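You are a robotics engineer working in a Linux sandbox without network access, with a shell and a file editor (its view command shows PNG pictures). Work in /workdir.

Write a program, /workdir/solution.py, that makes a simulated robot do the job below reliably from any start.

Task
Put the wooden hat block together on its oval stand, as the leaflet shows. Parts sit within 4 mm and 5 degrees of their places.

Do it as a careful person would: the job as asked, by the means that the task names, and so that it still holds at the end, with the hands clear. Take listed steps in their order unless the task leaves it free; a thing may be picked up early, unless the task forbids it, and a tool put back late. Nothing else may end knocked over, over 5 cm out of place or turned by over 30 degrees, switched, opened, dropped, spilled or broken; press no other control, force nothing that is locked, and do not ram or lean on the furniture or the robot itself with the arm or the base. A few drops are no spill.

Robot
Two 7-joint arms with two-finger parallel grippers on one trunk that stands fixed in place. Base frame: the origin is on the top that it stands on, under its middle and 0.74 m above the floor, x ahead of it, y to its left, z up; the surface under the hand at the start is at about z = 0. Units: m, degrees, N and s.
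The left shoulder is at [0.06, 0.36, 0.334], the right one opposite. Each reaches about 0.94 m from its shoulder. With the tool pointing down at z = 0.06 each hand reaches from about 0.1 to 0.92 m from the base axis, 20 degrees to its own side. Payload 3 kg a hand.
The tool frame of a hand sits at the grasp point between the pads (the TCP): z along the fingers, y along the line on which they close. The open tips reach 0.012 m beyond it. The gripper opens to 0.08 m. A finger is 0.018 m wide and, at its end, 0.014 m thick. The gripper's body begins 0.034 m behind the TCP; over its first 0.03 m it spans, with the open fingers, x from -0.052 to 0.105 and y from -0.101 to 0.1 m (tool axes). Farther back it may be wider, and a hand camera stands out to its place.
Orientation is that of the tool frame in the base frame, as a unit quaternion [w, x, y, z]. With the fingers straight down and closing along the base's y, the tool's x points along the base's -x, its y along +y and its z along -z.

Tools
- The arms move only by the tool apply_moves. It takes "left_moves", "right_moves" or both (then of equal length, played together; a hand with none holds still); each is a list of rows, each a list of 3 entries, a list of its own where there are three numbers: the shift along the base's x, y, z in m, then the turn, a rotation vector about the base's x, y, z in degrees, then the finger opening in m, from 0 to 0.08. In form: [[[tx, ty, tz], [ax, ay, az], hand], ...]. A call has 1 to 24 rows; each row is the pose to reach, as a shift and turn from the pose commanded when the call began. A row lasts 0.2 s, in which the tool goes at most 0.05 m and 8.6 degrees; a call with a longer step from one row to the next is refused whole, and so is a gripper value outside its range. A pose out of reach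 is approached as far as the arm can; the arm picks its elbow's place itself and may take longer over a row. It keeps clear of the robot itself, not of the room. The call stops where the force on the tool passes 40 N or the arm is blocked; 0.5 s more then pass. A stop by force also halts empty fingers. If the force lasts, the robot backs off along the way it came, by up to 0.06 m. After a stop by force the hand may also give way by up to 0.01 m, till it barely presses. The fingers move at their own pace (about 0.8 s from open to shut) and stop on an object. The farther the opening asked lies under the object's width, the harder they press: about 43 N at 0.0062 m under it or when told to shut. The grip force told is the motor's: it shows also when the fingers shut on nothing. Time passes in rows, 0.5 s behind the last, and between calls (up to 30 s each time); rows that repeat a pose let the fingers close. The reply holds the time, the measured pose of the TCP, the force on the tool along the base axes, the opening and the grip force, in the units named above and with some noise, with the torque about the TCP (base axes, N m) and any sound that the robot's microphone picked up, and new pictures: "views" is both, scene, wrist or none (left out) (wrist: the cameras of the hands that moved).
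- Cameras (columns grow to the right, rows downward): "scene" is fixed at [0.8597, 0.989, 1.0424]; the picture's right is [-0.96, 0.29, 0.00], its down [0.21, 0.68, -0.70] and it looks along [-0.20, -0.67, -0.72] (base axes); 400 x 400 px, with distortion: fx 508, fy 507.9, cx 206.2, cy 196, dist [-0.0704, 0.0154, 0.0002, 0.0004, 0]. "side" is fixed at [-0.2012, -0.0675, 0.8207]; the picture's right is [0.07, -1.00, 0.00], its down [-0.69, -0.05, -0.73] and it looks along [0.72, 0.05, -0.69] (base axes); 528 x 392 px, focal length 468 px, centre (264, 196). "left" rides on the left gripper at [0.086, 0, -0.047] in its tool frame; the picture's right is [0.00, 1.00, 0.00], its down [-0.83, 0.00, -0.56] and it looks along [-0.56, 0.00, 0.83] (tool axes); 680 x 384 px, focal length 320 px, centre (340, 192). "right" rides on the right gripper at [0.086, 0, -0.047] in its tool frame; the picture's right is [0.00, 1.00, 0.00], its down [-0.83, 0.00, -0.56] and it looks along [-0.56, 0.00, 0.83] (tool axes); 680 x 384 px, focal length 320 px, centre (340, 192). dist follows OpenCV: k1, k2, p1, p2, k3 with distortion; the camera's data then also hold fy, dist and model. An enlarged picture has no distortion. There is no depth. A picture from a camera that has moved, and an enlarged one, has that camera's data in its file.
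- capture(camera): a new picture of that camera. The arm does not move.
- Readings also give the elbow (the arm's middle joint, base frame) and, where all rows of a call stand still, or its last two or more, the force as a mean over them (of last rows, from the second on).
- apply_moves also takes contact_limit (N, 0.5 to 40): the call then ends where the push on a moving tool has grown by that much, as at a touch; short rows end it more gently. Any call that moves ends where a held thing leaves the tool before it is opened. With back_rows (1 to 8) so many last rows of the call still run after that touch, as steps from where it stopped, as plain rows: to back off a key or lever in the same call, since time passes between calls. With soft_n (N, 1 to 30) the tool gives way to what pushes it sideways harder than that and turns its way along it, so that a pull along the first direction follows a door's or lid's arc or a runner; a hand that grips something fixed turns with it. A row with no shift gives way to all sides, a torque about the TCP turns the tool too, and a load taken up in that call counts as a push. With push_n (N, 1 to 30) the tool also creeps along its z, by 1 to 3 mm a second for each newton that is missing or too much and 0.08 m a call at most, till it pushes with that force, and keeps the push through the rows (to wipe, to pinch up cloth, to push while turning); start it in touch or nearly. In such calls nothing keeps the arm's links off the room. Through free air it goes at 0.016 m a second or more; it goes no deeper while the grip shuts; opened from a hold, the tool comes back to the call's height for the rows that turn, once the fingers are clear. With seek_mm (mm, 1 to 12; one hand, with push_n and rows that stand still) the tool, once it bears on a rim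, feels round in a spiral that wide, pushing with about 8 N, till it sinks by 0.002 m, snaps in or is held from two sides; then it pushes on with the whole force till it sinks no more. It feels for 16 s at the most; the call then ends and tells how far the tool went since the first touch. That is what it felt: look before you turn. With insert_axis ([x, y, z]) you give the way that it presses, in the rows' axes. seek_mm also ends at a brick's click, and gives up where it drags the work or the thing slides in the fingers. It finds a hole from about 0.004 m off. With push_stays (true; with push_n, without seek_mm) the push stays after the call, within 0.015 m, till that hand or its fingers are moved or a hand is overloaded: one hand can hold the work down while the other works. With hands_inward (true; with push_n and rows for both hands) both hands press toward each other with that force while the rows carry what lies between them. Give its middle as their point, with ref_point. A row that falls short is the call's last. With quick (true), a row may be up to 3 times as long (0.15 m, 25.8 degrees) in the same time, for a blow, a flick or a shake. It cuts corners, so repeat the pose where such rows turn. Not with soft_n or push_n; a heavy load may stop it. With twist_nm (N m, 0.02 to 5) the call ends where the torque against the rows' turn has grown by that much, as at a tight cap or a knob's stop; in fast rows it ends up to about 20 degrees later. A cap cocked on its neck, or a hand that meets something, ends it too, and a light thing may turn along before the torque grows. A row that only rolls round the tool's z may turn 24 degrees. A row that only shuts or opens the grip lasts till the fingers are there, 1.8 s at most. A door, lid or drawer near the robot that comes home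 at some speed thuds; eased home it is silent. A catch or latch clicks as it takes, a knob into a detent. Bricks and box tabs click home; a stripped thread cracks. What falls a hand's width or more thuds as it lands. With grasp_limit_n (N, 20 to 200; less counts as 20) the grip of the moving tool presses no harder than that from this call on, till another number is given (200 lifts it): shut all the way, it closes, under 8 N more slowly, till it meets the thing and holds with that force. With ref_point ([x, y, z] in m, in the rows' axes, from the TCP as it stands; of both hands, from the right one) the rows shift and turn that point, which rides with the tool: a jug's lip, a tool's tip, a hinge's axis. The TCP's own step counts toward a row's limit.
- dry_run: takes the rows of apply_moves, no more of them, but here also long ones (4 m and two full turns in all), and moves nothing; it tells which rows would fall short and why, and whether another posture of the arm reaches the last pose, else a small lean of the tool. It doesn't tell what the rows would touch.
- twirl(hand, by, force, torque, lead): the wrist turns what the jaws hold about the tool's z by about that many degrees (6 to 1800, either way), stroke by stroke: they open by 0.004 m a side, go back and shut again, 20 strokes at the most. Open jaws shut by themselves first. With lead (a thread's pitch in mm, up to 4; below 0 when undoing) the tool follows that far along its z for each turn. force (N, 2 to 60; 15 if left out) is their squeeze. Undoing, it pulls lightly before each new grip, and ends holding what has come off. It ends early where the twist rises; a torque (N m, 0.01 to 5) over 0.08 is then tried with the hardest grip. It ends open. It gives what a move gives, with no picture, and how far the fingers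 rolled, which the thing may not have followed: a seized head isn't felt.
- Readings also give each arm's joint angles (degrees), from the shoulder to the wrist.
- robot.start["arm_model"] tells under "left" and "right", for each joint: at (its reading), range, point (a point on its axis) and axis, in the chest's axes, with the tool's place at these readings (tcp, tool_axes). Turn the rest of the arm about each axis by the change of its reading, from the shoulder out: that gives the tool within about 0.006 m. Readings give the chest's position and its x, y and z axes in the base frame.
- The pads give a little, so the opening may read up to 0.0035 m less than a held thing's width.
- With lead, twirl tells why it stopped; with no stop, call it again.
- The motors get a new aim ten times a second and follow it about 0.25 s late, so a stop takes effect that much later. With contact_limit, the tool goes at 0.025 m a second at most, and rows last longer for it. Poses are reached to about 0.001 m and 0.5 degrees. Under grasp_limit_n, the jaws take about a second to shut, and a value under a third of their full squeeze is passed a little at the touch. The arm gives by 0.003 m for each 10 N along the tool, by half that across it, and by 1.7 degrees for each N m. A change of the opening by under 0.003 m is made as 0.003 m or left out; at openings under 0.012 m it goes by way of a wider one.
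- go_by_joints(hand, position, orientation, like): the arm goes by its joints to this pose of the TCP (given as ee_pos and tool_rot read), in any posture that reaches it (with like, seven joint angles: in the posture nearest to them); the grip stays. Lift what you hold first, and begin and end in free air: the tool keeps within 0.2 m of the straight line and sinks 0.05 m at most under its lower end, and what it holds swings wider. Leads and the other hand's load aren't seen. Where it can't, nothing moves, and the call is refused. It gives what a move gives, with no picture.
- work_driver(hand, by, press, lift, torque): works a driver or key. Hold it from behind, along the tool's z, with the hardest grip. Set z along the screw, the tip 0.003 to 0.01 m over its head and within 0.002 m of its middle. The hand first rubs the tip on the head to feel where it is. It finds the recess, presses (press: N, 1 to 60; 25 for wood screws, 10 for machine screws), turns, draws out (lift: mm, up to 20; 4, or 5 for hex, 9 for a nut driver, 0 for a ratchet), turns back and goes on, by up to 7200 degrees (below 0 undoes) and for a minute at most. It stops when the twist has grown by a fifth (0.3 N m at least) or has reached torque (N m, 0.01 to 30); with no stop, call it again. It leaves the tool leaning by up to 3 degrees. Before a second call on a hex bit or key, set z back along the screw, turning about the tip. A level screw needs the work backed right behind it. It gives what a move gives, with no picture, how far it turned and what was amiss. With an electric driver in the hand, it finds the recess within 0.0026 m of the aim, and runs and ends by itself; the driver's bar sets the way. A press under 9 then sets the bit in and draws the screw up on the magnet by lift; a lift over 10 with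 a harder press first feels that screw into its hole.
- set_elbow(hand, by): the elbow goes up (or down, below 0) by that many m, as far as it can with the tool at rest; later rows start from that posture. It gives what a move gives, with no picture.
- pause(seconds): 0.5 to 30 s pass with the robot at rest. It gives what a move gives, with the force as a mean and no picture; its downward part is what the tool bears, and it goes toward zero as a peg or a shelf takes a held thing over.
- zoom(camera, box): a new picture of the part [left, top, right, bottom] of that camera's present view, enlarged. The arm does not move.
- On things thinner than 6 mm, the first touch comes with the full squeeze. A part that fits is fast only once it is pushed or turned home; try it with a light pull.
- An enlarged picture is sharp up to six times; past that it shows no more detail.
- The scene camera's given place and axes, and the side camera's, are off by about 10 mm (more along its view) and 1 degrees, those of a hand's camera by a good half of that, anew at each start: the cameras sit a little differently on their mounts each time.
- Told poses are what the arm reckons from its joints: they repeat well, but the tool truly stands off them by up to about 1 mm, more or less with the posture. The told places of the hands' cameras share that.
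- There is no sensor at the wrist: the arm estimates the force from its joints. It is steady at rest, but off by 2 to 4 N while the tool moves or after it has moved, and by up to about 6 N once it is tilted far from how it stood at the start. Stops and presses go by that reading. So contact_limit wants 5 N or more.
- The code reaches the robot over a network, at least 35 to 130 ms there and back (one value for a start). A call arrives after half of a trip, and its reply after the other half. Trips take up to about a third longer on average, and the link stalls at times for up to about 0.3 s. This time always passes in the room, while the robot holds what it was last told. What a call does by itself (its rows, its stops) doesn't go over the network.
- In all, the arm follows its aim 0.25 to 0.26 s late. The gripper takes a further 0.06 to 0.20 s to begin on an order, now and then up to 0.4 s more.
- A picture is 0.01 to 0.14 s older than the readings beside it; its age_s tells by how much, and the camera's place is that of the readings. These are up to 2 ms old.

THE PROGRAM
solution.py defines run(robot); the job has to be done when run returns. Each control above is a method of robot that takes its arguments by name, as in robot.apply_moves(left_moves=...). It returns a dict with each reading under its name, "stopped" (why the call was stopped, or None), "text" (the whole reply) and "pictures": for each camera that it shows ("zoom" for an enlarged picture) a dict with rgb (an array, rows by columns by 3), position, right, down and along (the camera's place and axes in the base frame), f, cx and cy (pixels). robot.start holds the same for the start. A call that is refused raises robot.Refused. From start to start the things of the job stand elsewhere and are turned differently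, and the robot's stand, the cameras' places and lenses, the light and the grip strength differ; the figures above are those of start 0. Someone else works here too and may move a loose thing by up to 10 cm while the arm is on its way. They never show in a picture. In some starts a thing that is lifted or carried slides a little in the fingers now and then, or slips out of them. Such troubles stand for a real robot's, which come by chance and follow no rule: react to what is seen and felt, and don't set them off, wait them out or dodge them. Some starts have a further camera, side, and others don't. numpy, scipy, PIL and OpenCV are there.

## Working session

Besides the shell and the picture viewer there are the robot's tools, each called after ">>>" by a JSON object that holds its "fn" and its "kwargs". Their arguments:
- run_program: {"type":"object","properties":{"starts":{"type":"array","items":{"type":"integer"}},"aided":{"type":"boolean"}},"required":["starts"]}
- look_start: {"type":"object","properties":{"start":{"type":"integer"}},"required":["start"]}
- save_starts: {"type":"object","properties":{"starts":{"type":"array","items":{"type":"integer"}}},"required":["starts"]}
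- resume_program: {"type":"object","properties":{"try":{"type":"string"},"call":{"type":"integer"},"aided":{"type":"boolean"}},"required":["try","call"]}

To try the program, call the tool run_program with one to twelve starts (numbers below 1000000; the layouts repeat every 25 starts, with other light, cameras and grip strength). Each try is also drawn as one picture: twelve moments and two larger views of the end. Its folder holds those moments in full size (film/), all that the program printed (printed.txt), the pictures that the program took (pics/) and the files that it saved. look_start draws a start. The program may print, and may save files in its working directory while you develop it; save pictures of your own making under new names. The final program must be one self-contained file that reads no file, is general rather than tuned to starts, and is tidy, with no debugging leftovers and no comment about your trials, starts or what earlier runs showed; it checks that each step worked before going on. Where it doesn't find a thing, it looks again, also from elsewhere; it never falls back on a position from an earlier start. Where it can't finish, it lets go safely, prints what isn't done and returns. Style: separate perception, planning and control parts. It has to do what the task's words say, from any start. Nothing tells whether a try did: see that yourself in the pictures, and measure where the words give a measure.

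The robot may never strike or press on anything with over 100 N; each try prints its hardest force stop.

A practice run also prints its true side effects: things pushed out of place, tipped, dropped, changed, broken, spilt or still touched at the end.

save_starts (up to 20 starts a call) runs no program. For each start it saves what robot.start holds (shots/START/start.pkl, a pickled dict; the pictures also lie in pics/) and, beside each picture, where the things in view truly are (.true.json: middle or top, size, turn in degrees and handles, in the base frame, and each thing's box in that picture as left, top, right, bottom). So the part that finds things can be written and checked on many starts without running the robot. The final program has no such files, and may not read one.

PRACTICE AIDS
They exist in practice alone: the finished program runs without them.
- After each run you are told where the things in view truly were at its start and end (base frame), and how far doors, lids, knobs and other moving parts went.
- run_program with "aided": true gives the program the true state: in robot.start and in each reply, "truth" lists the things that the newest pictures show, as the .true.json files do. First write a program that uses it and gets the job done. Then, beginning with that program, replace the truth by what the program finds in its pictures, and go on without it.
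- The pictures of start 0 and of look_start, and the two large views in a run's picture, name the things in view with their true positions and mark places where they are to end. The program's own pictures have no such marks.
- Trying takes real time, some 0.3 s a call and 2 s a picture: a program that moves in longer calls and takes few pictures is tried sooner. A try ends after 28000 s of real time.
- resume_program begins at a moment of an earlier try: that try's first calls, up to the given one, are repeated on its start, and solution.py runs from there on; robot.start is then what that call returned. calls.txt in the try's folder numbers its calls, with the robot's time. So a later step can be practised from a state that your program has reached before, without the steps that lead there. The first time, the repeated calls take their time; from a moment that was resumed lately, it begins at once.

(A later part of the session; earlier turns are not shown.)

```bash
cd /workdir; cat src/a_geometry.py src/b_models.py
```

```text
import heapq
import itertools
from collections import Counter
from dataclasses import dataclass
from functools import cached_property

import cv2
import numpy as np
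from scipy.linalg import block_diag
from scipy.spatial import ConvexHull, cKDTree
from scipy.spatial.transform import Rotation

# ======================================================================================
# Geometry: poses are 4 x 4 matrices, lengths are in metres and angles in degrees
# ======================================================================================

X, Y, Z = np.eye(3)


def unit(v):
    v = np.asarray(v, float)
    return v / np.maximum(np.linalg.norm(v, axis=-1, keepdims=True), 1e-12)


def pose(position=(0, 0, 0), rotation=None):
    T = np.eye(4)
    T[:3, 3] = position
    if rotation is not None:
        T[:3, :3] = rotation
    return T


def turn(axis, degrees):
    return pose(rotation=cv2.Rodrigues(np.radians(degrees) * unit(axis))[0])


def inverse(T):
    return pose(-T[:3, :3].T @ T[:3, 3], T[:3, :3].T)


def apply(T, points):
    return np.asarray(points) @ T[:3, :3].T + T[:3, 3]


def shifted(T, shift):
    return pose(shift) @ T


def spun(T, centre, degrees, axis=Z):
    """T turned about an axis through the centre."""
    return pose(centre) @ turn(axis, degrees) @ pose(-centre) @ T


def nudged(T, twist):
    """T shifted by twist[:3] and turned about its own origin by twist[3:] (radians)."""
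    return pose(T[:3, 3] + twist[:3], cv2.Rodrigues(np.asarray(twist[3:], float))[0] @ T[:3, :3])


def twist_between(A, B):
    """The twist that nudges A into B."""
    return np.r_[B[:3, 3] - A[:3, 3], Rotation.from_matrix(B[:3, :3] @ A[:3, :3].T).as_rotvec()]


def gap_between(A, B):
    """Distance and angle from one pose to another."""
    twist = twist_between(A, B)
    return np.linalg.norm(twist[:3]), np.degrees(np.linalg.norm(twist[3:]))


def between(A, B, share):
    return nudged(A, share * twist_between(A, B))


def angle_between(a, b):
    return np.degrees(np.arccos(np.clip(unit(a) @ unit(b), -1, 1)))


def heading(v):
    return np.degrees(np.arctan2(v[1], v[0]))


def box_corners(low, high):
    return np.array(list(itertools.product(*zip(low, high))), float)


def passes_within(eye, points, centre, radius):
    """Which of the lines from the eye to the points come that near to the centre."""
    rays = points - eye
    reach = np.clip(rays @ (centre - eye) / (rays * rays).sum(1), 0, 1)
    return np.linalg.norm(eye + reach[:, None] * rays - centre, axis=1) < radius


class Solid:
    """A convex body, kept as its corners and its faces' planes."""

    def __init__(self, points):
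        self.hull = ConvexHull(points)
        self.corners = self.hull.points[self.hull.vertices]
        planes = self.hull.equations
        self.planes = planes[np.unique(planes.round(4), axis=0, return_index=True)[1]]
        self.centre = (self.corners.min(0) + self.corners.max(0)) / 2
        self.radius = np.linalg.norm(self.corners - self.centre, axis=1).max()

    def distance(self, points):
        """How far outside the points lie at least; below zero inside."""
        return (points @ self.planes[:, :3].T + self.planes[:, 3]).max(-1)

    def _crossing(self, origins, rays, grow=0.0):
        """At what share of each ray from its origin it enters the body, and at what it leaves."""
        height = origins @ self.planes[:, :3].T + self.planes[:, 3] - grow
        rate = rays @ self.planes[:, :3].T
        crossing = -height / np.where(np.abs(rate) < 1e-12, 1e-12, rate)
        return np.where(rate <= -1e-12, crossing, -np.inf).max(1), np.where(rate > -1e-12, crossing, np.inf).min(1)

    def entry(self, points, direction):
        """How far the points can go in that direction till the first one touches the body."""
        enter, leave = self._crossing(points, direction)
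        return enter[enter < leave].min(initial=np.inf)

    def hides(self, eye, points, grow=0.0):
        """Which of the sight lines from the eye to the points pass through the body."""
        near = passes_within(eye, points, self.centre, self.radius + max(2 * grow, 0))
        hidden = np.zeros(len(points), bool)
        if near.any():
            enter, leave = self._crossing(eye, points[near] - eye, grow)
            hidden[near] = np.maximum(enter, 0) < np.minimum(leave, 1)
        return hidden

    def skin(self, spacing):
        """Points all over the surface, about that far apart."""
        points = []
        for a, b, c in self.hull.points[self.hull.simplices]:
            n = int(np.ceil(max(np.linalg.norm(b - a), np.linalg.norm(c - a), np.linalg.norm(c - b)) / spacing * 1.5))
            i, j = np.nonzero(np.add.outer(np.arange(n + 1), np.arange(n + 1)) <= n)
            points.append(a + np.outer(i / n, b - a) + np.outer(j / n, c - a))
        return thinned(np.vstack([self.corners] + points), spacing)


def thinned(points, spacing):
    return points[np.sort(np.unique(np.round(points / spacing), axis=0, return_index=True)[1])]



# ======================================================================================
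# Models: the things of the job and the robot
# ======================================================================================

class Shape:
    """A rigid thing, as convex solids that block and hide, and as edges that can be seen.

    A loft is a stack of closed rings; a mark is a line on a face, with that face's normal.
    """

    def __init__(self, name, lofts, marks=(), rings_per_solid=None, marks_only=False):
        self.name = name
        edges = [] if marks_only else [self._loft_edges(np.array(loft, float)) for loft in lofts]
        for line, normal in marks:
            edges.append((np.stack([line[:-1], line[1:]], 1), np.tile(normal, (len(line) - 1, 2, 1))))
        self.ends, self.normals = (np.concatenate(column) for column in zip(*edges))
        bend = (self.normals[:, 0] * self.normals[:, 1]).sum(1)
        self.sharp = bend < 0.6
        self.sharp[len(bend) - sum(len(line) - 1 for line, _ in marks):] = True
        self.solids = []
        for loft in lofts:
            step = rings_per_solid or len(loft)
            self.solids += [Solid(np.vstack(loft[i:i + step + 1])) for i in range(0, len(loft) - 1, step)]
        self.corners = np.vstack([solid.corners for solid in self.solids])
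        self.core = np.array([solid.corners.mean(0) for solid in self.solids])
        self.low, self.high = self.corners.min(0), self.corners.max(0)
        self.middle = (self.low + self.high) / 2

    @staticmethod
    def _loft_edges(rings):
        beside = np.roll(rings, -1, 1)
        centres = rings.mean(1, keepdims=True)
        faces = unit(np.cross(beside[1:] - rings[:-1], rings[1:] - beside[:-1]))
        faces *= np.sign((faces * (rings[:-1] - centres[:-1])).sum())
        caps = unit(np.cross(rings - centres, beside - centres).sum(1, keepdims=True))
        caps *= np.sign((caps[0] * (centres[1] - centres[0])).sum())
        layers = np.concatenate([np.broadcast_to(-caps[:1], rings[:1].shape), faces,
                                 np.broadcast_to(caps[-1:], rings[:1].shape)])
        ends = [np.stack([rings[:-1], rings[1:]], 2), np.stack([rings, beside], 2)]
        normals = [np.stack([faces, np.roll(faces, 1, 1)], 2), np.stack([layers[:-1], layers[1:]], 2)]
        return tuple(np.concatenate([a.reshape(-1, 2, 3) for a in pair]) for pair in (ends, normals))

    def distance(self, points):
        return np.min([solid.distance(points) for solid in self.solids], 0)

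    def hides(self, eye, points, grow):
        hidden = np.zeros(len(points), bool)
        if passes_within(eye, points, self.middle, np.linalg.norm(self.high - self.middle)).any():
            for solid in self.solids:
                hidden |= solid.hides(eye, points, grow)
        return hidden

    @cached_property
    def skin(self):
        return thinned(np.vstack([solid.skin(0.01) for solid in self.solids]), 0.008)


def arc(a, b, z, angles):
    return np.c_[a * np.cos(angles), b * np.sin(angles), np.full(len(angles), z)]


def oval(a, b, z, count):
    return arc(a, b, z, np.arange(count) * 2 * np.pi / count)


def oblong(a, b, z):
    return np.array([[a, b, z], [-a, b, z], [-a, -b, z], [a, -b, z]])


def closed(ring):
    return np.vstack([ring, ring[:1]])


BOARD_TOP = 0.011
STAND_TOP = 0.0158
PEG = np.array([0.0635, 0.0784, 0.0])
PEG_TOP = 0.0377
BRIM_TOP = 0.030
BRIM_INSIDE = (0.0906, 0.0757)
BRIM_OUTSIDE = (0.1326, 0.1176)
CROWN_TOP = 0.1037
SLOT = (0.036, 0.025)
KNOB_RADIUS = 0.011

# Where each part's origin, the middle of its foot, lies on the stand.
SEATS = {"brim half": np.array([0.066, 0, 0]), "long crown piece": np.array([0, 0.05, 0]),
         "short crown piece": np.array([0.063, 0, 0]), "key piece": np.zeros(3)}


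def crown_levels():
    """Half axes and height of the crown's oval, from its foot up over its shoulder."""
    shoulder = np.linspace(0, np.pi / 2, 8)
    return [(0.0899, 0.0748, 0.0)] + [(0.05 + 0.0399 * c, 0.0361 + 0.0387 * c, CROWN_TOP - 0.0336 * (1 - s))
                                      for c, s in zip(np.cos(shoulder), np.sin(shoulder))]


def long_shape():
    rings = [arc(a, b, z, np.pi / 2 + np.arccos(SLOT[1] / b) * np.linspace(-1, 1, 21)) for a, b, z in crown_levels()]
    return Shape("long crown piece", [np.array(rings) - SEATS["long crown piece"]])


def short_shape():
    rings = [np.vstack([[SLOT[0], -SLOT[1], z], arc(a, b, z, np.arcsin(SLOT[1] / b) * np.linspace(-1, 1, 9)),
                        [SLOT[0], SLOT[1], z]]) for a, b, z in crown_levels()]
    return Shape("short crown piece", [np.array(rings) - SEATS["short crown piece"]])


def key_shape():
    block = [oblong(SLOT[0] - 0.002, SLOT[1] - 0.002, 0), oblong(*SLOT, 0.005), oblong(*SLOT, CROWN_TOP)]
    knob = [oval(r, r, z, 20) for r, z in ((KNOB_RADIUS, 0.111), (KNOB_RADIUS, 0.122), (KNOB_RADIUS - 0.002, 0.124))]
    return Shape("key piece", [block, knob])


def brim_shape():
    (ia, ib), (oa, ob) = BRIM_INSIDE, BRIM_OUTSIDE
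    section = [(ia, ib, 0), (oa, ob, 0.0007), (oa, ob, 0.0116), (ia + 0.002, ib + 0.002, BRIM_TOP), (ia, ib, 0.028)]
    rings = np.stack([arc(*corner, np.linspace(-np.pi / 2, np.pi / 2, 49)) for corner in section], 1)
    holes = []
    for side in (-1, 1):
        normal = unit(Z + 0.46 * unit([0.48, 0.88 * side, 0]))
        rim = closed(oval(0.0044, 0.0044, 0, 12))
        rim[:, 2] = 0.0232 - rim @ normal / normal[2]
        holes.append((rim + PEG * [1, side, 1] - SEATS["brim half"], normal))
    return Shape("brim half", [rings - SEATS["brim half"]], holes, rings_per_solid=4)


def stand_shape():
    plate = [oval(0.1367, 0.1217, z, 72) for z in (0.0018, STAND_TOP)]
    peg = np.array([oval(r, r, z, 12) for r, z in ((0.004, STAND_TOP), (0.004, PEG_TOP - 0.004), (0.002, PEG_TOP))])
    return Shape("stand", [plate] + [peg + PEG * [i, j, 1] for i in (-1, 1) for j in (-1, 1)])


def board_shape():
    felt = closed(oblong(0.4044, 0.1494, BOARD_TOP))
    return Shape("board", [[oblong(0.41, 0.155, z) for z in (0, BOARD_TOP)]], [(felt, Z)], marks_only=True)


# The leaflet's leaning page, and the ovals printed on it: middle and half axes.
PAGE = pose((0.0955, 0, 0)) @ turn(Y, 63) @ turn(Z, 90)
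PRINTED_OVALS = ((0.1257, 0.0673, 0.058, 0.0528), (-0.0255, 0.063, 0.0685, 0.042), (-0.1506, 0.193, 0.0455, 0.0252))


def printed_ovals(scale=1.0):
    return [apply(PAGE, scale * oval(a, b, 0, 24) + [u, v, 0]) for u, v, a, b in PRINTED_OVALS]


def leaflet_shape():
    ends = [[(0.0955, y, 0), (-0.0393, y, 0.2646), (-0.0965, y, 0)] for y in (-0.21, 0.21)]
    plan, hat, stand = printed_ovals()
    lines = [closed(plan), closed(printed_ovals(0.625)[0]), hat[12:], closed(stand)]
    return Shape("leaflet", [ends], [(line, PAGE[:3, 2]) for line in lines], marks_only=True)


BOARD, STAND, LEAFLET = board_shape(), stand_shape(), leaflet_shape()
BRIM, LONG, SHORT, KEY = brim_shape(), long_shape(), short_shape(), key_shape()
LEAFLET_ORDER = (BRIM, BRIM, LONG, LONG, SHORT, SHORT, KEY)

HANDS = ("left", "right")
FULL_OPENING = 0.08
CAMERA_ON_TOOL = pose((0.086, 0, -0.047)) @ turn(Y, -34.25) @ turn(Z, 90)
MAST = Solid(box_corners((-0.1, -0.06, 0), (0.03, 0.06, 0.9)))


def other(hand):
    return HANDS[hand == "left"]


class Gripper:
    """The gripper's surface in the tool frame, as one cloud of points for each convex piece."""

    FINGER = Solid([(x * half, y, z) for x in (-1, 1) for half, thick, z in
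                    ((0.009, 0.0145, 0.012), (0.0105, 0.027, -0.021), (0.0105, 0.027, -0.034))
                    for y in (0, thick)]).skin(0.004)
    BODY = [Solid(corners).skin(0.009) for corners in (
        np.vstack([oblong(0.02, 0.1, -0.034), oblong(0.032, 0.103, -0.06), oblong(0.032, 0.103, -0.1)]),
        box_corners((-0.052, -0.02, -0.075), (-0.03, 0.02, -0.04)),
        box_corners((0.07, -0.016, -0.078), (0.115, 0.016, -0.036)),
        box_corners((0.03, -0.01, -0.1), (0.09, 0.01, -0.06)))]

    @classmethod
    def fingers(cls, opening):
        return [(cls.FINGER + opening / 2 * Y) * [1, side, 1] for side in (-1, 1)]

    @classmethod
    def points(cls, opening):
        return np.vstack(cls.fingers(opening) + cls.BODY)


class Chain:
    """The kinematics of one arm. Every method works on many postures at once."""

    EASY = np.array([0.0, -10.0, 0.0, 130.0, 0.0, 62.0, 0.0])
    RADII = np.array([0.09, 0.072, 0.08, 0.065, 0.058])
    BALL = 1.12 * unit([p for p in itertools.product((-1, 0, 1), repeat=3) if any(p)])

    def __init__(self, model, chest):
        self.zero = np.array(model["at"])
        self.low, self.high = np.array(model["range"]).T
        self.points = apply(chest, model["point"])
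        self.axes = unit(model["axis"]) @ chest[:3, :3].T
        self.tool = chest @ pose(model["tcp"], Rotation.from_matrix(np.array(model["tool_axes"]).T).as_matrix())
        self.shoulder = self.points[0]

    def forward(self, q):
        """The joints' points and axes and the tool's pose."""
        angles = np.radians(np.atleast_2d(q) - self.zero)
        T = np.tile(np.eye(4), (len(angles), 1, 1))
        points, axes = np.empty((2, len(angles), 7, 3))
        for j, (point, axis) in enumerate(zip(self.points, self.axes)):
            points[:, j] = T[:, :3, :3] @ point + T[:, :3, 3]
            axes[:, j] = T[:, :3, :3] @ axis
            K = np.cross(np.eye(3), axis)
            a = angles[:, j, None, None]
            step = np.zeros_like(T)
            step[:, :3, :3] = np.eye(3) + np.sin(a) * K + (1 - np.cos(a)) * (K @ K)
            step[:, :3, 3] = point - step[:, :3, :3] @ point
            step[:, 3, 3] = 1
            T = T @ step
        return points, axes, T @ self.tool

    def links(self, q):
        """Both ends of each link, and the tool's pose."""
        points, _, T = self.forward(q)
        shoulder, upper, elbow, wrist = points[:, 0], points[:, 2], points[:, 3], points[:, 4]
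        tcp, axis = T[:, :3, 3], T[:, :3, 2]
        ends = [(shoulder * [1, 1, 0], shoulder), (shoulder, upper), (elbow + 0.13 * (upper - shoulder), wrist),
                (wrist, tcp - 0.207 * axis), (tcp - 0.22 * axis, tcp - 0.14 * axis)]
        return np.array(ends).transpose(2, 0, 1, 3), T

    def balls(self, q):
        """Centres and radii of balls that cover the moving links."""
        ends = self.links(q)[0][:, 1:]
        return np.linspace(ends[:, :, 0], ends[:, :, 1], 6, axis=2).reshape(len(ends), -1, 3), np.repeat(self.RADII[1:], 6)

    def clouds(self, q, opening):
        """The arm with its gripper in one posture, as a cloud of points for each convex piece."""
        (ends,), (T,) = self.links(q)
        return ([(pair[:, None] + radius * self.BALL).reshape(-1, 3) for pair, radius in zip(ends, self.RADII)]
                + [apply(T, cloud) for cloud in Gripper.fingers(opening) + Gripper.BODY])

    def follow(self, q, goals, rounds=12, ease=0.0):
        """Postures near q that reach the goals, and whether they do."""
        goals = np.reshape(goals, (-1, 4, 4))
        q = np.array(np.broadcast_to(q, (len(goals), 7)), float)
        for left in range(rounds, -1, -1):
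            points, axes, T = self.forward(q)
            spin = Rotation.from_matrix(goals[:, :3, :3] @ T[:, :3, :3].transpose(0, 2, 1)).as_rotvec()
            error = np.c_[goals[:, :3, 3] - T[:, :3, 3], 0.3 * spin]
            if not left:
                return q, np.linalg.norm(error, axis=1) < 0.002
            J = np.concatenate([np.cross(axes, T[:, None, :3, 3] - points), 0.3 * axes], 2)
            pull = np.radians(self.EASY - q) * [0, 0.5, 1, 0, 0.3, 0, 0] * ease * (left > 3)
            error = error - np.einsum("nji,nj->ni", J, pull)
            step = pull + (J @ np.linalg.solve(J.transpose(0, 2, 1) @ J + 2e-4 * np.eye(6), error[..., None]))[..., 0]
            step /= np.maximum(1, np.abs(step).max(1, keepdims=True) / 0.5)
            q = np.clip(q + np.degrees(step), self.low + 2, self.high - 2)

    def postures(self, goals):
        """For each goal the easy, elbow-up posture, and whether it reaches."""
        goals = np.reshape(goals, (-1, 4, 4))
        q = np.tile(self.EASY, (len(goals), 1))
        reach = goals[:, :3, 3] - 0.2 * goals[:, :3, 2] - self.shoulder
        ahead = self.forward(self.EASY)[2][0, :3, 3] - self.shoulder
        q[:, 0] = np.degrees(np.arctan2(reach[:, 1], reach[:, 0]) - np.arctan2(ahead[1], ahead[0])) * self.axes[0, 2]
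        _, axes, T = self.forward(q)
        quats = Rotation.from_matrix(goals[:, :3, :3] @ T[:, :3, :3].transpose(0, 2, 1)).as_quat()
        roll = np.degrees(2 * np.arctan2((quats[:, :3] * axes[:, 6]).sum(1), quats[:, 3]))
        middle = (self.low[6] + self.high[6]) / 2
        q[:, 6] = (roll - middle + 180) % 360 - 180 + middle
        return self.follow(q, goals, rounds=22, ease=0.4)

    def strain(self, q):
        """Zero for postures well inside the joints' ranges, one at a limit or with the arm stretched out."""
        room = np.minimum(q - self.low - [0, 0, 0, 25, 0, 0, 0], self.high - q)
        return np.clip(1 - room / [30, 20, 30, 20, 30, 25, 35], 0, None).max(-1)
```

```bash
cd /workdir; cat src/c_perception.py src/e_control.py
```

```text
# ======================================================================================
# Perception: the models' edges are fitted to the pictures, along with the cameras' mounts
# ======================================================================================

def spread(shift, tilt, rise=None, spin=None):
    """The covariance of a pose that is unsure by so many metres and degrees."""
    return np.diag(np.r_[shift, shift, shift if rise is None else rise,
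                         np.radians([tilt, tilt, tilt if spin is None else spin])] ** 2)


@dataclass(eq=False)
class Estimate:
    """A pose that pictures can correct: of a thing, or the error of a camera. None while it is unknown."""
    shape: Shape = None
    pose: np.ndarray = None
    flat: bool = False


class View:
    """A picture of a hand camera, with the robot's own image marked."""

    def __init__(self, picture, mount, robot_clouds):
        self.f, self.centre = picture["f"], np.array([picture["cx"], picture["cy"]]) - 0.5
        axes = Rotation.from_matrix(np.c_[picture["right"], picture["down"], picture["along"]])
        self.told = pose(picture["position"], axes.as_matrix())
        self.mount, self.error = mount, Estimate(pose=np.eye(4))
        self.rgb = cv2.GaussianBlur(np.float32(picture["rgb"]) / 255, (0, 0), 0.7)
        self.levels = {0.5: cv2.cvtColor(self.rgb, cv2.COLOR_RGB2Lab) * np.float32([1, 1.3, 1.3])}
        self.size = np.array(self.rgb.shape[1::-1])
        self.clear = np.zeros(self.rgb.shape[:2], np.float32)
        self.clear[3:-3, 3:-3] = 1
        for cloud in robot_clouds:
            local = apply(inverse(self.pose), cloud)
            local = local[local[:, 2] > 0.04]
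            if len(local) > 2:
                outline = cv2.convexHull(np.int32(self.pixels(local)))
                cv2.fillConvexPoly(self.clear, outline, 0)
                cv2.polylines(self.clear, [outline], True, 0, int(min(0.008 * self.f / local[:, 2].mean(), 200)) + 1)

    @property
    def pose(self):
        return self.told @ self.mount.pose @ self.error.pose

    def blurred(self, pace):
        """The picture in Lab colours, smooth enough to be sampled every so many pixels."""
        if pace not in self.levels:
            self.levels[pace] = cv2.GaussianBlur(self.levels[0.5], (0, 0), 1.4 * np.sqrt(pace ** 2 - 0.25))
        return self.levels[pace]

    def pixels(self, local):
        return local[..., :2] / np.maximum(local[..., 2:], 1e-3) * self.f + self.centre

    def project(self, points):
        return self.pixels(apply(inverse(self.pose), points))

    @staticmethod
    def sample(image, pixels, how=cv2.INTER_LINEAR):
        grid = np.float32(pixels).reshape(len(pixels), -1, 2)
        return cv2.remap(image, grid, None, how).reshape(pixels.shape[:-1] + image.shape[2:])

    def shows(self, pixels):
        return self.sample(self.clear, pixels, cv2.INTER_NEAREST) > 0


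@dataclass
class Sighting:
    """Points on a thing's edges, and where the nearest edges of one picture lie."""
    view: View
    thing: Estimate
    points: np.ndarray
    across: np.ndarray
    found: np.ndarray
    weights: np.ndarray
    reach: float
    slack: np.ndarray

    def misses(self):
        return ((self.view.project(apply(self.thing.pose, self.points)) - self.found) * self.across).sum(1)

    def rates(self):
        """How the misses change as the thing, the camera's mount or this one view is nudged."""
        camera, world = self.view.pose, apply(self.thing.pose, self.points)
        local = apply(inverse(camera), world)
        rate = np.c_[self.across, -(self.across * local[:, :2]).sum(1) / local[:, 2]] * self.view.f / local[:, 2:]
        by_camera = -np.c_[rate, np.cross(local, rate)]
        rate = rate @ camera[:3, :3].T
        return {self.thing: np.c_[rate, np.cross(world - self.thing.pose[:3, 3], rate)],
                self.view.mount: by_camera, self.view.error: by_camera}

    def hits(self):
        return self.weights * np.exp(-0.5 * (self.misses() / self.slack) ** 2)


def edge_points(view, thing, others):
    """Points along the outline and the creases that the view should show, with the edges' directions."""
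    shape, eye = thing.shape, view.pose[:3, 3]
    facing = (shape.normals * unit(apply(inverse(thing.pose), eye) - shape.ends.mean(1))[:, None]).sum(2)
    local = apply(inverse(view.pose) @ thing.pose, shape.ends)
    drawn = (facing.prod(1) < 0) | (shape.sharp & (facing.min(1) > 0.12))
    drawn &= local[..., 2].min(1) > 0.025
    ends, runs = shape.ends[drawn], np.diff(view.pixels(local[drawn]), axis=1)[:, 0]
    lengths = np.linalg.norm(runs, axis=1)
    stations = np.arange(2, lengths.sum(), 4 + view.f / 500)
    if not len(stations):
        return np.empty((0, 3)), np.empty((0, 2))
    edge = np.searchsorted(np.cumsum(lengths), stations)
    back = ((np.cumsum(lengths)[edge] - stations) / lengths[edge])[:, None]
    points = ends[edge, 0] * back + ends[edge, 1] * (1 - back)
    world = apply(thing.pose, points)
    seen = np.flatnonzero(view.shows(view.project(world)))
    for blocker in {thing, *others}:
        into = inverse(blocker.pose)
        seen = seen[~blocker.shape.hides(apply(into, eye), apply(into, world[seen]), -0.0006)]
    return points[seen], unit(runs[edge[seen]])


def sight(view, thing, others, reach):
    """Looks for the thing's edges within about so many millimetres of where they should be."""
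    points, along = edge_points(view, thing, others)
    if len(points) < 3:
        return None
    local = apply(inverse(view.pose) @ thing.pose, points)
    pixels, across, per_mm = view.pixels(local), along[:, ::-1] * [1, -1], 0.001 * view.f / local[:, 2]
    reach = np.clip(reach * np.median(per_mm), 2.5, 45)
    pace = 2 ** (max(round(2 * np.log2(reach / 7)), -2) / 2)
    offsets = np.arange(-reach - 3 * pace, reach + 3.1 * pace, pace)
    line = pixels[:, None] + offsets[:, None] * across[:, None]
    image = view.blurred(pace)
    profile = sum(view.sample(image, line + k * along[:, None], cv2.INTER_CUBIC) for k in (-2, -1, 0, 1, 2)) / 5
    slope = np.linalg.norm(profile[:, 2:] - profile[:, :-2], axis=2) * view.shows(line[:, 1:-1])
    before, at, after, offsets = slope[:, :-2], slope[:, 1:-1], slope[:, 2:], offsets[2:-2]
    merit = np.minimum(at, 24 * pace) * (at >= before) * (at > after) * (before * after > 0)
    merit = merit * np.exp(-0.5 * (offsets / (0.7 * reach)) ** 2)
    best = np.arange(len(points)), merit.argmax(1)
    vertex = 0.5 * (before[best] - after[best]) / np.minimum(before[best] - 2 * at[best] + after[best], -1e-6)
    found = pixels + (offsets[best[1]] + pace * np.clip(vertex, -0.5, 0.5))[:, None] * across
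    weights = np.clip((at[best] - 1.2) / 4, 0, 1) * (merit[best] > 0)
    return Sighting(view, thing, points, across, found, weights, reach, np.hypot(1, 0.55 * per_mm))


def sight_all(views, things, others, reach):
    return [s for view in views for thing in things if (s := sight(view, thing, others, reach))]


def adjust(estimates, information, views, things, others, reaches):
    """Moves the estimates till the things' edges lie on those of the pictures; returns what is then known."""
    priors = [estimate.pose for estimate in estimates]
    slots = {estimate: 6 * i + np.arange(6) for i, estimate in enumerate(estimates)}
    for reach in reaches:
        sightings = sight_all(views, things, others, reach)
        for _ in range(2):
            known = information.copy()
            pull = information @ np.concatenate([twist_between(p, e.pose) for p, e in zip(priors, estimates)])
            for s in sightings:
                misses, rates = s.misses(), {e: rate for e, rate in s.rates().items() if e in slots}
                where, J = np.concatenate([slots[e] for e in rates]), np.hstack(list(rates.values()))
                blur = np.maximum(s.reach / 2.5, 0.9 * s.slack)
                weights = s.weights / (1 + (misses / blur) ** 2) ** 2 / np.maximum(blur, 1.2 * s.slack) ** 2
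                known[np.ix_(where, where)] += J.T @ (J * weights[:, None])
                pull[where] += J.T @ (weights * misses)
            for estimate, twist in zip(estimates, np.linalg.solve(known, -pull).reshape(-1, 6)):
                estimate.pose = nudged(estimate.pose, twist)
    return known


def support(views, thing, others):
    """How many points of the thing's edges the views should show, and the share that they do.

    Where it touches other parts, their edges would show as well, so its remaining edges have to bear it out.
    """
    sightings = sight_all(views, [thing], others, 2)
    if not sightings:
        return 0, 0.0
    hits = np.concatenate([s.hits() for s in sightings])
    points = apply(thing.pose, np.vstack([s.points for s in sightings]))
    own = np.ones(len(hits), bool)
    for part in others:
        if part is not thing and part.shape in LEAFLET_ORDER:
            own &= part.shape.distance(apply(inverse(part.pose), points)) > 0.004
    return len(hits), min(hits.mean(), (hits[own].sum() + 3) / (own.sum() + 3) + 0.1)


# ======================================================================================
# Control: the robot's readings and moves
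# ======================================================================================

class Setback(Exception):
    """A step didn't work; the job goes on from a fresh look."""


class Body:
    """The robot, with poses in place of its rows and readings."""

    ROWS_PER_CALL = 20

    def __init__(self, robot):
        self.robot, self.state = robot, robot.start
        chest = pose(self.state["chest position"], np.array(self.state["chest axes"]).T)
        self.chains = {hand: Chain(self.state["arm_model"][hand], chest) for hand in HANDS}
        self.openings = dict.fromkeys(HANDS, FULL_OPENING)

    def call(self, control, **arguments):
        try:
            reply = getattr(self.robot, control)(**arguments)
        except self.robot.Refused as refusal:
            raise Setback(f"{control} was refused: {refusal}")
        self.state = {**self.state, **reply}
        return reply

    def tool(self, hand):
        w, x, y, z = self.state[hand + "_tool_rot"]
        return pose(self.state[hand + "_ee_pos"], Rotation.from_quat([x, y, z, w]).as_matrix())

    def joints(self, hand):
        return np.array(self.state[hand + "_joint angles"])

    def width(self, hand):
        return self.state[hand + "_width"]

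    def clouds(self, hand):
        return self.chains[hand].clouds(self.joints(hand), self.width(hand))

    def move(self, hand, poses, step=0.03, **options):
        """Takes the tool through the poses in straight lines; tells why it stopped early, if it did."""
        path = [self.tool(hand)] + in_steps([self.tool(hand), *poses], step, 250 * step)
        for first in range(0, len(path) - 1, self.ROWS_PER_CALL):
            twists = [twist_between(path[first], T) for T in path[first + 1:first + 1 + self.ROWS_PER_CALL]]
            rows = [[t[:3].tolist(), np.degrees(t[3:]).tolist(), self.openings[hand]] for t in twists]
            stopped = self.call("apply_moves", **{hand + "_moves": rows}, **options)["stopped"]
            if stopped:
                return stopped
        return None

    def set_opening(self, hand, opening):
        self.openings[hand] = opening
        self.call("apply_moves", **{hand + "_moves": [[[0, 0, 0], [0, 0, 0], opening]] * 3})

    def picture(self, hand, of=None):
        """A new picture of the hand's camera; enlarged to show the given points, if there are any."""
        if of is None:
            return self.call("capture", camera=hand)["pictures"][hand]
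        lens = self.robot.start["pictures"][hand]
        size, local = np.array(lens["rgb"].shape[1::-1]), apply(inverse(self.tool(hand) @ CAMERA_ON_TOOL), of)
        pixels = local[:, :2] / local[:, 2:] * lens["f"] + [lens["cx"], lens["cy"]]
        box = np.clip([pixels.min(0) - 8, pixels.max(0) + 8], 0, size)
        return self.call("zoom", camera=hand, box=np.int32(box).ravel().tolist())["pictures"]["zoom"]

    def swing(self, hand, q):
        """Takes the arm to a posture by its joints."""
        T = self.chains[hand].forward(q)[2][0]
        x, y, z, w = Rotation.from_matrix(T[:3, :3]).as_quat()
        reply = self.call("go_by_joints", hand=hand, position=T[:3, 3].tolist(), orientation=[w, x, y, z], like=q.tolist())
        if reply["stopped"] or gap_between(self.tool(hand), T)[0] > 0.02:
            raise Setback(f"the {hand} arm didn't arrive: {reply['stopped']}")
```

```bash
cd /workdir; cat src/c_search.py
```

```text
# ======================================================================================
# Perception: searching the table for the things, and keeping track of them
# ======================================================================================

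def tints(view):
    """How yellow and how red each pixel is, whatever its brightness."""
    red, green, blue = np.log(view.rgb + 0.02).transpose(2, 0, 1)
    return np.dstack([(red + green) / 2 - blue, red - green])


def table_tint(views):
    """The commonest tint among the brighter pixels."""
    bright = np.vstack([tints(v)[(v.clear > 0) & (v.rgb[..., 1] > np.median(v.rgb[..., 1])) & (v.rgb[..., 0] < 0.97)]
                        for v in views])
    counts, edges = np.histogram(bright[:, 0], 60, (-0.15, 0.45))
    peak = edges[np.convolve(counts, np.ones(3), "same").argmax()] + 0.005
    return np.median(bright[np.abs(bright[:, 0] - peak) < 0.02], 0)


def colour_masks(view, table):
    yellow, red = (tints(view) - table).transpose(2, 0, 1)
    wood = ((yellow > 0.09) | (red > 0.12)) & (yellow < 0.72)
    dark = wood & (red > 0.7 * yellow)
    felt = (yellow < -0.07) & (yellow > -0.25)
    board = cv2.morphologyEx(np.uint8(wood | felt), cv2.MORPH_CLOSE, np.ones((5, 5))) > 0
    return {"pale": wood & ~dark, "dark": dark, "wood": wood, "board": board, "table": ~wood & (yellow > -0.06),
            "unsure": wood | (view.rgb[..., 0] > 0.97)}


class Volume:
    """The space over the table, in cells, and the colours that the pictures show along the lines through them."""

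    CELL = 0.006
    LOW = np.array([-0.1, -0.9, 0.002])
    COUNTS = (185, 300, 34)

    def __init__(self, views):
        self.views = views
        tables = {mount: table_tint([v for v in views if v.mount is mount]) for mount in {v.mount for v in views}}
        self.masks = [colour_masks(view, tables[view.mount]) for view in views]

    def seen_through(self, view, image):
        """For each cell, the value of the image's pixel that looks through it."""
        camera = inverse(view.pose)
        lens = np.c_[np.eye(3)[:, :2] * view.f, [*view.centre, 1]]
        layers = []
        for level in range(self.COUNTS[2]):
            origin = apply(camera, self.LOW + level * self.CELL * Z)
            warp = lens @ np.c_[self.CELL * camera[:3, [1, 0]], origin]
            layers.append(cv2.warpPerspective(image, warp, self.COUNTS[1::-1], flags=cv2.INTER_NEAREST | cv2.WARP_INVERSE_MAP))
        return np.array(layers)

    def evidence(self, colour, known=()):
        """From -1 to 1: how well the pictures agree that a cell has the colour and isn't a known thing."""
        votes, seen = np.zeros((2, self.COUNTS[2], *self.COUNTS[:2]), np.int16)
        for view, masks in zip(self.views, self.masks):
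            vote = np.int16(np.where(masks[colour], 1, np.where(masks["unsure"], 0, -4)) * view.clear)
            for thing in known:
                for solid in thing.shape.solids:
                    outline = cv2.convexHull(np.int32(view.project(apply(thing.pose, solid.corners)).round()))
                    cv2.fillConvexPoly(vote, outline, 0)
            vote = self.seen_through(view, vote)
            votes += vote
            seen += vote != 0
        return np.clip(votes / np.float32(seen + 1), -1, 1).transpose(1, 2, 0).copy()

    @cached_property
    def table_top(self):
        """Which columns of cells stand on the table."""
        bare = cv2.morphologyEx(np.uint8(self.evidence("table")[..., 0] > 0.3), cv2.MORPH_OPEN, np.ones((5, 5)))
        patches = [c for c in cv2.findContours(bare, cv2.RETR_EXTERNAL, cv2.CHAIN_APPROX_SIMPLE)[0]
                   if cv2.contourArea(c) * self.CELL ** 2 > 0.01]
        if not patches:
            return np.ones(bare.shape, bool)
        return cv2.fillConvexPoly(0 * bare, cv2.convexHull(np.vstack(patches)), 1) > 0

    def table(self):
        """The space over and under the table."""
        outline = np.argwhere(self.table_top) * self.CELL + self.LOW[:2]
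        return Solid(np.vstack([np.c_[outline, np.full(len(outline), z)] for z in (-1, 1)]))

    def index(self, points):
        return np.round(points / self.CELL).astype(int) @ [self.COUNTS[1] * self.COUNTS[2], self.COUNTS[2], 1]


class Pattern:
    """Points that have a thing's colour and points round it that haven't, and the ways it can rest.

    Colour alone can't tell a pose from its twins, which are turned about the vertical by so many degrees.
    """

    def __init__(self, shape, colour, downs=(-Z,), twins=(0,), yaws=range(0, 360, 10), points=None):
        self.shape, self.colour, self.twins, self.yaws = shape, colour, twins, yaws
        self.inside, self.outside = (p[::len(p) // 120 + 1] for p in points or self._filling(shape))
        self.anchor = self.inside[np.linalg.norm(self.inside - self.inside.mean(0), axis=1).argmin()]
        rests = [turn(np.cross(down, -Z) if abs(down[2]) < 1 else X, angle_between(down, -Z)) for down in downs]
        self.rests = [shifted(rest, -apply(rest, shape.corners)[:, 2].min() * Z) for rest in rests]

    @staticmethod
    def _filling(shape):
        points = np.random.default_rng(0).uniform(shape.low - 0.02, shape.high + 0.02, (6000, 3))
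        depth = shape.distance(points)
        return points[depth < -0.003], points[(depth > 0.006) & (depth < 0.016) & (points[:, 2] > 0)]

    def _matches(self, volume, evidence, rest):
        """Scores and poses of the best few places for the thing in one way of resting."""
        level = int(round((apply(rest, self.anchor)[2] - volume.LOW[2]) / volume.CELL))
        spots = np.argwhere((evidence[..., level] > 0.25) & volume.table_top)
        spots = spots[::len(spots) // 2500 + 1]
        spots = np.c_[spots, np.full(len(spots), level)] * volume.CELL
        poses = [turn(Z, yaw) @ rest for yaw in self.yaws]

        def mean(T, points):
            offsets = volume.index((points - self.anchor) @ T[:3, :3].T)
            return evidence.take(volume.index(spots)[:, None] + offsets, mode="clip").mean(1)

        scores = np.array([mean(T, self.inside) - 0.6 * mean(T, self.outside) for T in poses])
        for _ in range(4 if len(spots) else 0):
            yaw, spot = np.unravel_index(scores.argmax(), scores.shape)
            shift = (spots[spot] + volume.LOW - apply(poses[yaw], self.anchor)) * [1, 1, 0]
            yield scores[yaw, spot], shifted(poses[yaw], shift)
            scores[:, np.linalg.norm(spots - spots[spot], axis=1) < 0.04] = -2

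    def proposals(self, volume, evidence, floors, thorough):
        """Poses worth fitting: the best few, or the best of each way of resting at each likely place."""
        matches = [(score, i, T) for i, rest in enumerate(self.rests) for floor in floors
                   for score, T in self._matches(volume, evidence, shifted(rest, floor * Z)) if score > 0.2]
        places, chosen = [], {}
        for _, rest, T in sorted(matches, key=lambda match: -match[0]):
            middle = apply(T, self.inside.mean(0))
            near = [i for i, place in enumerate(places) if np.linalg.norm((middle - place)[:2]) < 0.04]
            places += [] if near else [middle]
            chosen.setdefault((near[0] if near else len(places) - 1, rest), (T, middle))
        kept = [match for (place, _), match in chosen.items() if place < 5] if thorough else list(chosen.values())[:5]
        twins = range(0, 360, 45) if thorough and len(self.twins) > 2 else self.twins
        return [spun(T, middle, yaw) for T, middle in kept for yaw in twins]


def frame_points(a, b):
    """Points along an oblong at about the height of the board."""
    corners = closed(oblong(a, b, 0.009))
    return np.linspace(corners[:-1], corners[1:], 16).reshape(-1, 3)


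PATTERNS = {pattern.shape: pattern for pattern in (
    Pattern(BOARD, "board", yaws=range(0, 180, 2), points=(frame_points(0.392, 0.137), frame_points(0.428, 0.173))),
    Pattern(LEAFLET, "wood", yaws=range(0, 360, 3),
            points=(np.vstack(printed_ovals(0.3) + printed_ovals(0.7)), np.vstack(printed_ovals(1.25)))),
    Pattern(STAND, "pale", yaws=range(0, 180, 10)),
    Pattern(BRIM, "dark", (-Z, Z)),
    Pattern(LONG, "pale", (-Z, Y, -Y), twins=(0, 180)),
    Pattern(SHORT, "pale", (-Z, Y, -Y, X, -X), twins=(0, 90, 180, 270)),
    Pattern(KEY, "pale", (-Z, X, Y), twins=(0, 90, 180, 270)))}


@dataclass
class Effort:
    """One round of the search: the heights that things may rest on, and how widely their edges are sought."""
    floors: list
    thorough: bool
    reaches: tuple


class Scene:
    """Where the things are believed to be, how the cameras sit on the hands, and how sure all that is."""

    ANYHOW = spread(0.01, 8)
    FLAT = spread(0.01, 0.03, rise=0.0003, spin=8)
    RELEASED = spread(0.003, 3)
    SLIDING = spread(0.0003, 0, rise=0, spin=0.15)
    ROCKING = spread(0.0004, 0.3)
    VIEW_ERROR = spread(0.0004, 0.06)
    FLOORS = np.array([0.0, BOARD_TOP, BOARD_TOP + STAND_TOP])
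    COARSE = (24, 24, 17, 12, 8, 5, 3)
    FINE = (8, 5, 3, 2)
    EFFORTS = (Effort([0.005], False, COARSE), Effort([0.005], True, COARSE),
               Effort([0.005], True, (48, 48, 34) + COARSE), Effort([0.026, 0.045], True, (34,) + COARSE))

    def __init__(self):
        self.mounts = {hand: Estimate(pose=np.eye(4)) for hand in HANDS}
        self.board, self.leaflet, self.stand = Estimate(BOARD), Estimate(LEAFLET), Estimate(STAND)
        self.parts = [Estimate(shape) for shape in LEAFLET_ORDER]
        self.things = [self.board, self.leaflet, self.stand] + self.parts
        self.slots = {e: 6 * i + np.arange(6) for i, e in enumerate(list(self.mounts.values()) + self.things)}
        self.doubt = block_diag(*[spread(0.006, 0.7)] * len(self.slots))
        self.last_seen, self.table = {}, None

    def found(self):
        return [thing for thing in self.things if thing.pose is not None]

    def missing(self):
        return [thing for thing in self.things if thing.pose is None]

    def assume(self, thing, T, doubt, flat=False):
        """Forgets what was known of a thing's pose, and takes it to be T."""
        thing.pose, thing.flat = T, flat
        self.doubt[self.slots[thing]] = self.doubt[:, self.slots[thing]] = 0
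        self.loosen(thing, doubt)

    def adopt(self, thing, guess):
        self.assume(thing, guess.pose, self.FLAT if guess.flat else self.ANYHOW, guess.flat)

    def loosen(self, thing, doubt):
        self.doubt[np.ix_(self.slots[thing], self.slots[thing])] += doubt

    def lose(self, thing):
        thing.pose, self.last_seen[thing] = None, thing.pose

    @staticmethod
    def in_hand(T, grasp, freedom=1):
        """The doubt about a held part's pose: it can slide and swing between the pads, and do little else."""
        axes = (T @ grasp)[:3, :3]
        rates = block_diag(axes, axes)
        rates[:3, 3:] = np.cross(axes.T, -T[:3, :3] @ grasp[:3, 3]).T
        loose = freedom * np.r_[0.0025, 0.0005, 0.0025, np.radians([0.8, 3, 0.8])]
        return rates @ np.diag(loose ** 2) @ rates.T

    def correct(self, views, reaches, learn=True):
        """Fits the mounts and all found things to the views."""
        things = self.found()
        estimates = list(self.mounts.values()) + things
        where = np.concatenate([self.slots[e] for e in estimates])
        information = np.linalg.inv(block_diag(self.doubt[np.ix_(where, where)], *[self.VIEW_ERROR] * len(views)))
        known = adjust(estimates + [view.error for view in views], information, views, things, things, reaches)
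        if learn:
            self.doubt[np.ix_(where, where)] = np.linalg.inv(known)[:len(where), :len(where)]

    # Keeping track

    def track(self, views, hold=None):
        """Follows the things in new views. One that isn't where it was is fitted anew, or else goes missing."""
        for thing in self.found():
            self.loosen(thing, self.SLIDING if thing.flat else self.ROCKING)
        self.correct(views, (5, 3, 1.5), learn=False)
        for thing in self.found():
            count, share = support(views, thing, self.found())
            if hold and hold.part is thing:
                if share < 0.85:
                    self._refit_held(views, hold, share)
            elif count > (100 if thing is self.stand else 40) and (share < 0.7 or not thing.flat):
                self._refit(views, thing, share)
        self.correct(views, (2, 1.2))

    def _refit(self, views, thing, share):
        last, thing.pose = thing.pose, None
        guesses = [guess for reaches in (self.COARSE, self.FINE) for guess in self._guesses(views, thing.shape, last, reaches)]
        best = max(guesses, key=lambda guess: self._merit(views, guess))
        merit, settles = self._merit(views, best), best.flat and not thing.flat and gap_between(last, best.pose)[0] < 0.004
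        thing.pose = last
        if merit > max(0.62, share + (-0.05 if settles else 0.12)):
            self.adopt(thing, best)
        elif share < (0.25 if thing is self.stand else 0.36):
            self.lose(thing)

    def _refit_held(self, views, hold, share):
        part, last, tool = hold.part, hold.part.pose, hold.part.pose @ hold.grasp
        starts = [last] + [shifted(spun(tool @ inverse(hold.planned.pose), tool[:3, 3], swing, tool[:3, 1]), -sunk * Z)
                           for swing in (0, -12, 12, -25, 25) for sunk in (0.002, 0.012)]
        part.pose = None
        guesses = [self._fitted(views, Estimate(part.shape, T), self.in_hand(T, hold.grasp, freedom), reaches)
                   for T in starts for freedom, reaches in ((5, self.COARSE), (2, self.FINE))]
        best = max(guesses, key=lambda guess: self._merit(views, guess))
        better = self._merit(views, best) > max(0.55, share + 0.04)
        part.pose = last
        if better:
            self.assume(part, best.pose, self.in_hand(best.pose, hold.grasp))

    # Searching

    def search(self, views, hints=()):
        """Finds the missing things: the board first, since it shows how the cameras sit. Hints are tried first."""
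        hints = [Estimate(thing.shape, T) for thing, T in self.last_seen.items() if thing.pose is None] + list(hints)
        self._accept_best(views, [g for hint in hints for g in self._guesses(views, hint.shape, hint.pose, self.FINE)], 0.68)
        if self.board.pose is None:
            guesses = self._candidates(Volume(views), [BOARD], self.EFFORTS[0])
            if not guesses:
                return
            self.adopt(self.board, max(guesses, key=lambda guess: self._merit(views, guess)))
            self.correct(views, self.COARSE, learn=False)
        volume = Volume(views) if self.missing() else None
        self.table = self.table or volume.table()
        for effort in self.EFFORTS:
            for shapes in ((STAND, BRIM), (LEAFLET,), (LONG,), (KEY, SHORT)):
                shapes = [shape for shape in shapes if any(thing.shape is shape for thing in self.missing())]
                self._accept_best(views, self._candidates(volume, shapes, effort), 0.6 if LEAFLET in shapes else 0.68)
        self.correct(views, (5, 2))

    def _candidates(self, volume, shapes, effort):
        known = [thing for thing in self.found() if thing is not self.board]
        guesses = []
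        for shape in shapes:
            pattern, floors = PATTERNS[shape], [0.0] if shape in (BOARD, LEAFLET) else effort.floors
            for T in pattern.proposals(volume, volume.evidence(pattern.colour, known), floors, effort.thorough):
                guesses += self._guesses(volume.views, shape, T, effort.reaches)
        return guesses

    def _fitted(self, views, guess, doubt, reaches):
        adjust([guess], np.linalg.inv(doubt), views, [guess], self.found(), reaches)
        return guess

    def _guesses(self, views, shape, T, reaches):
        """A thing of that shape, drawn from T to the pictures' edges; if about upright, also flat on each floor near it."""
        def flat_on(floor, start):
            return Estimate(shape, pose([*start[:2, 3], floor]) @ turn(Z, heading(start[:3, 0])), flat=True)

        if shape in (BOARD, LEAFLET):
            return [self._fitted(views, flat_on(0.0, T), self.FLAT, reaches)]
        free = self._fitted(views, Estimate(shape, T), self.ANYHOW, reaches)
        tilt, offsets = angle_between(free.pose[:3, 2], Z), np.abs(free.pose[2, 3] - self.FLOORS)
        flats = [self._fitted(views, flat_on(floor, free.pose), self.FLAT, self.FINE)
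                 for floor in self.FLOORS[offsets < 0.007] if tilt < 8]
        return flats if tilt < 2 and offsets.min() < 0.0028 else [free] + flats

    def _merit(self, views, guess):
        """The share of a guess's edges that the pictures show; nothing where it runs into another thing."""
        points = apply(guess.pose, np.vstack([guess.shape.skin, guess.shape.core]))
        depths = [thing.shape.distance(apply(inverse(thing.pose), points)).min() for thing in self.found()]
        if min(depths + [points[:, 2].min()]) < -0.005:
            return 0.0
        count, share = support(views, guess, self.found())
        return (share + 0.04 * guess.flat) * count / (count + 10)

    def _accept_best(self, views, guesses, needed):
        """Accepts guesses one by one, the best first, each judged among the things accepted before."""
        while True:
            wanted = {thing.shape: thing for thing in self.missing()}
            merits = {guess: self._merit(views, guess) for guess in guesses if guess.shape in wanted}
            if max(merits.values(), default=0) < needed:
                return
            best = max(merits, key=merits.get)
            guesses = [guess for guess, merit in merits.items() if merit > 0.4 and guess is not best]
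            self.adopt(wanted[best.shape], best)
            self.correct(views, (12, 8, 5), learn=False)
```

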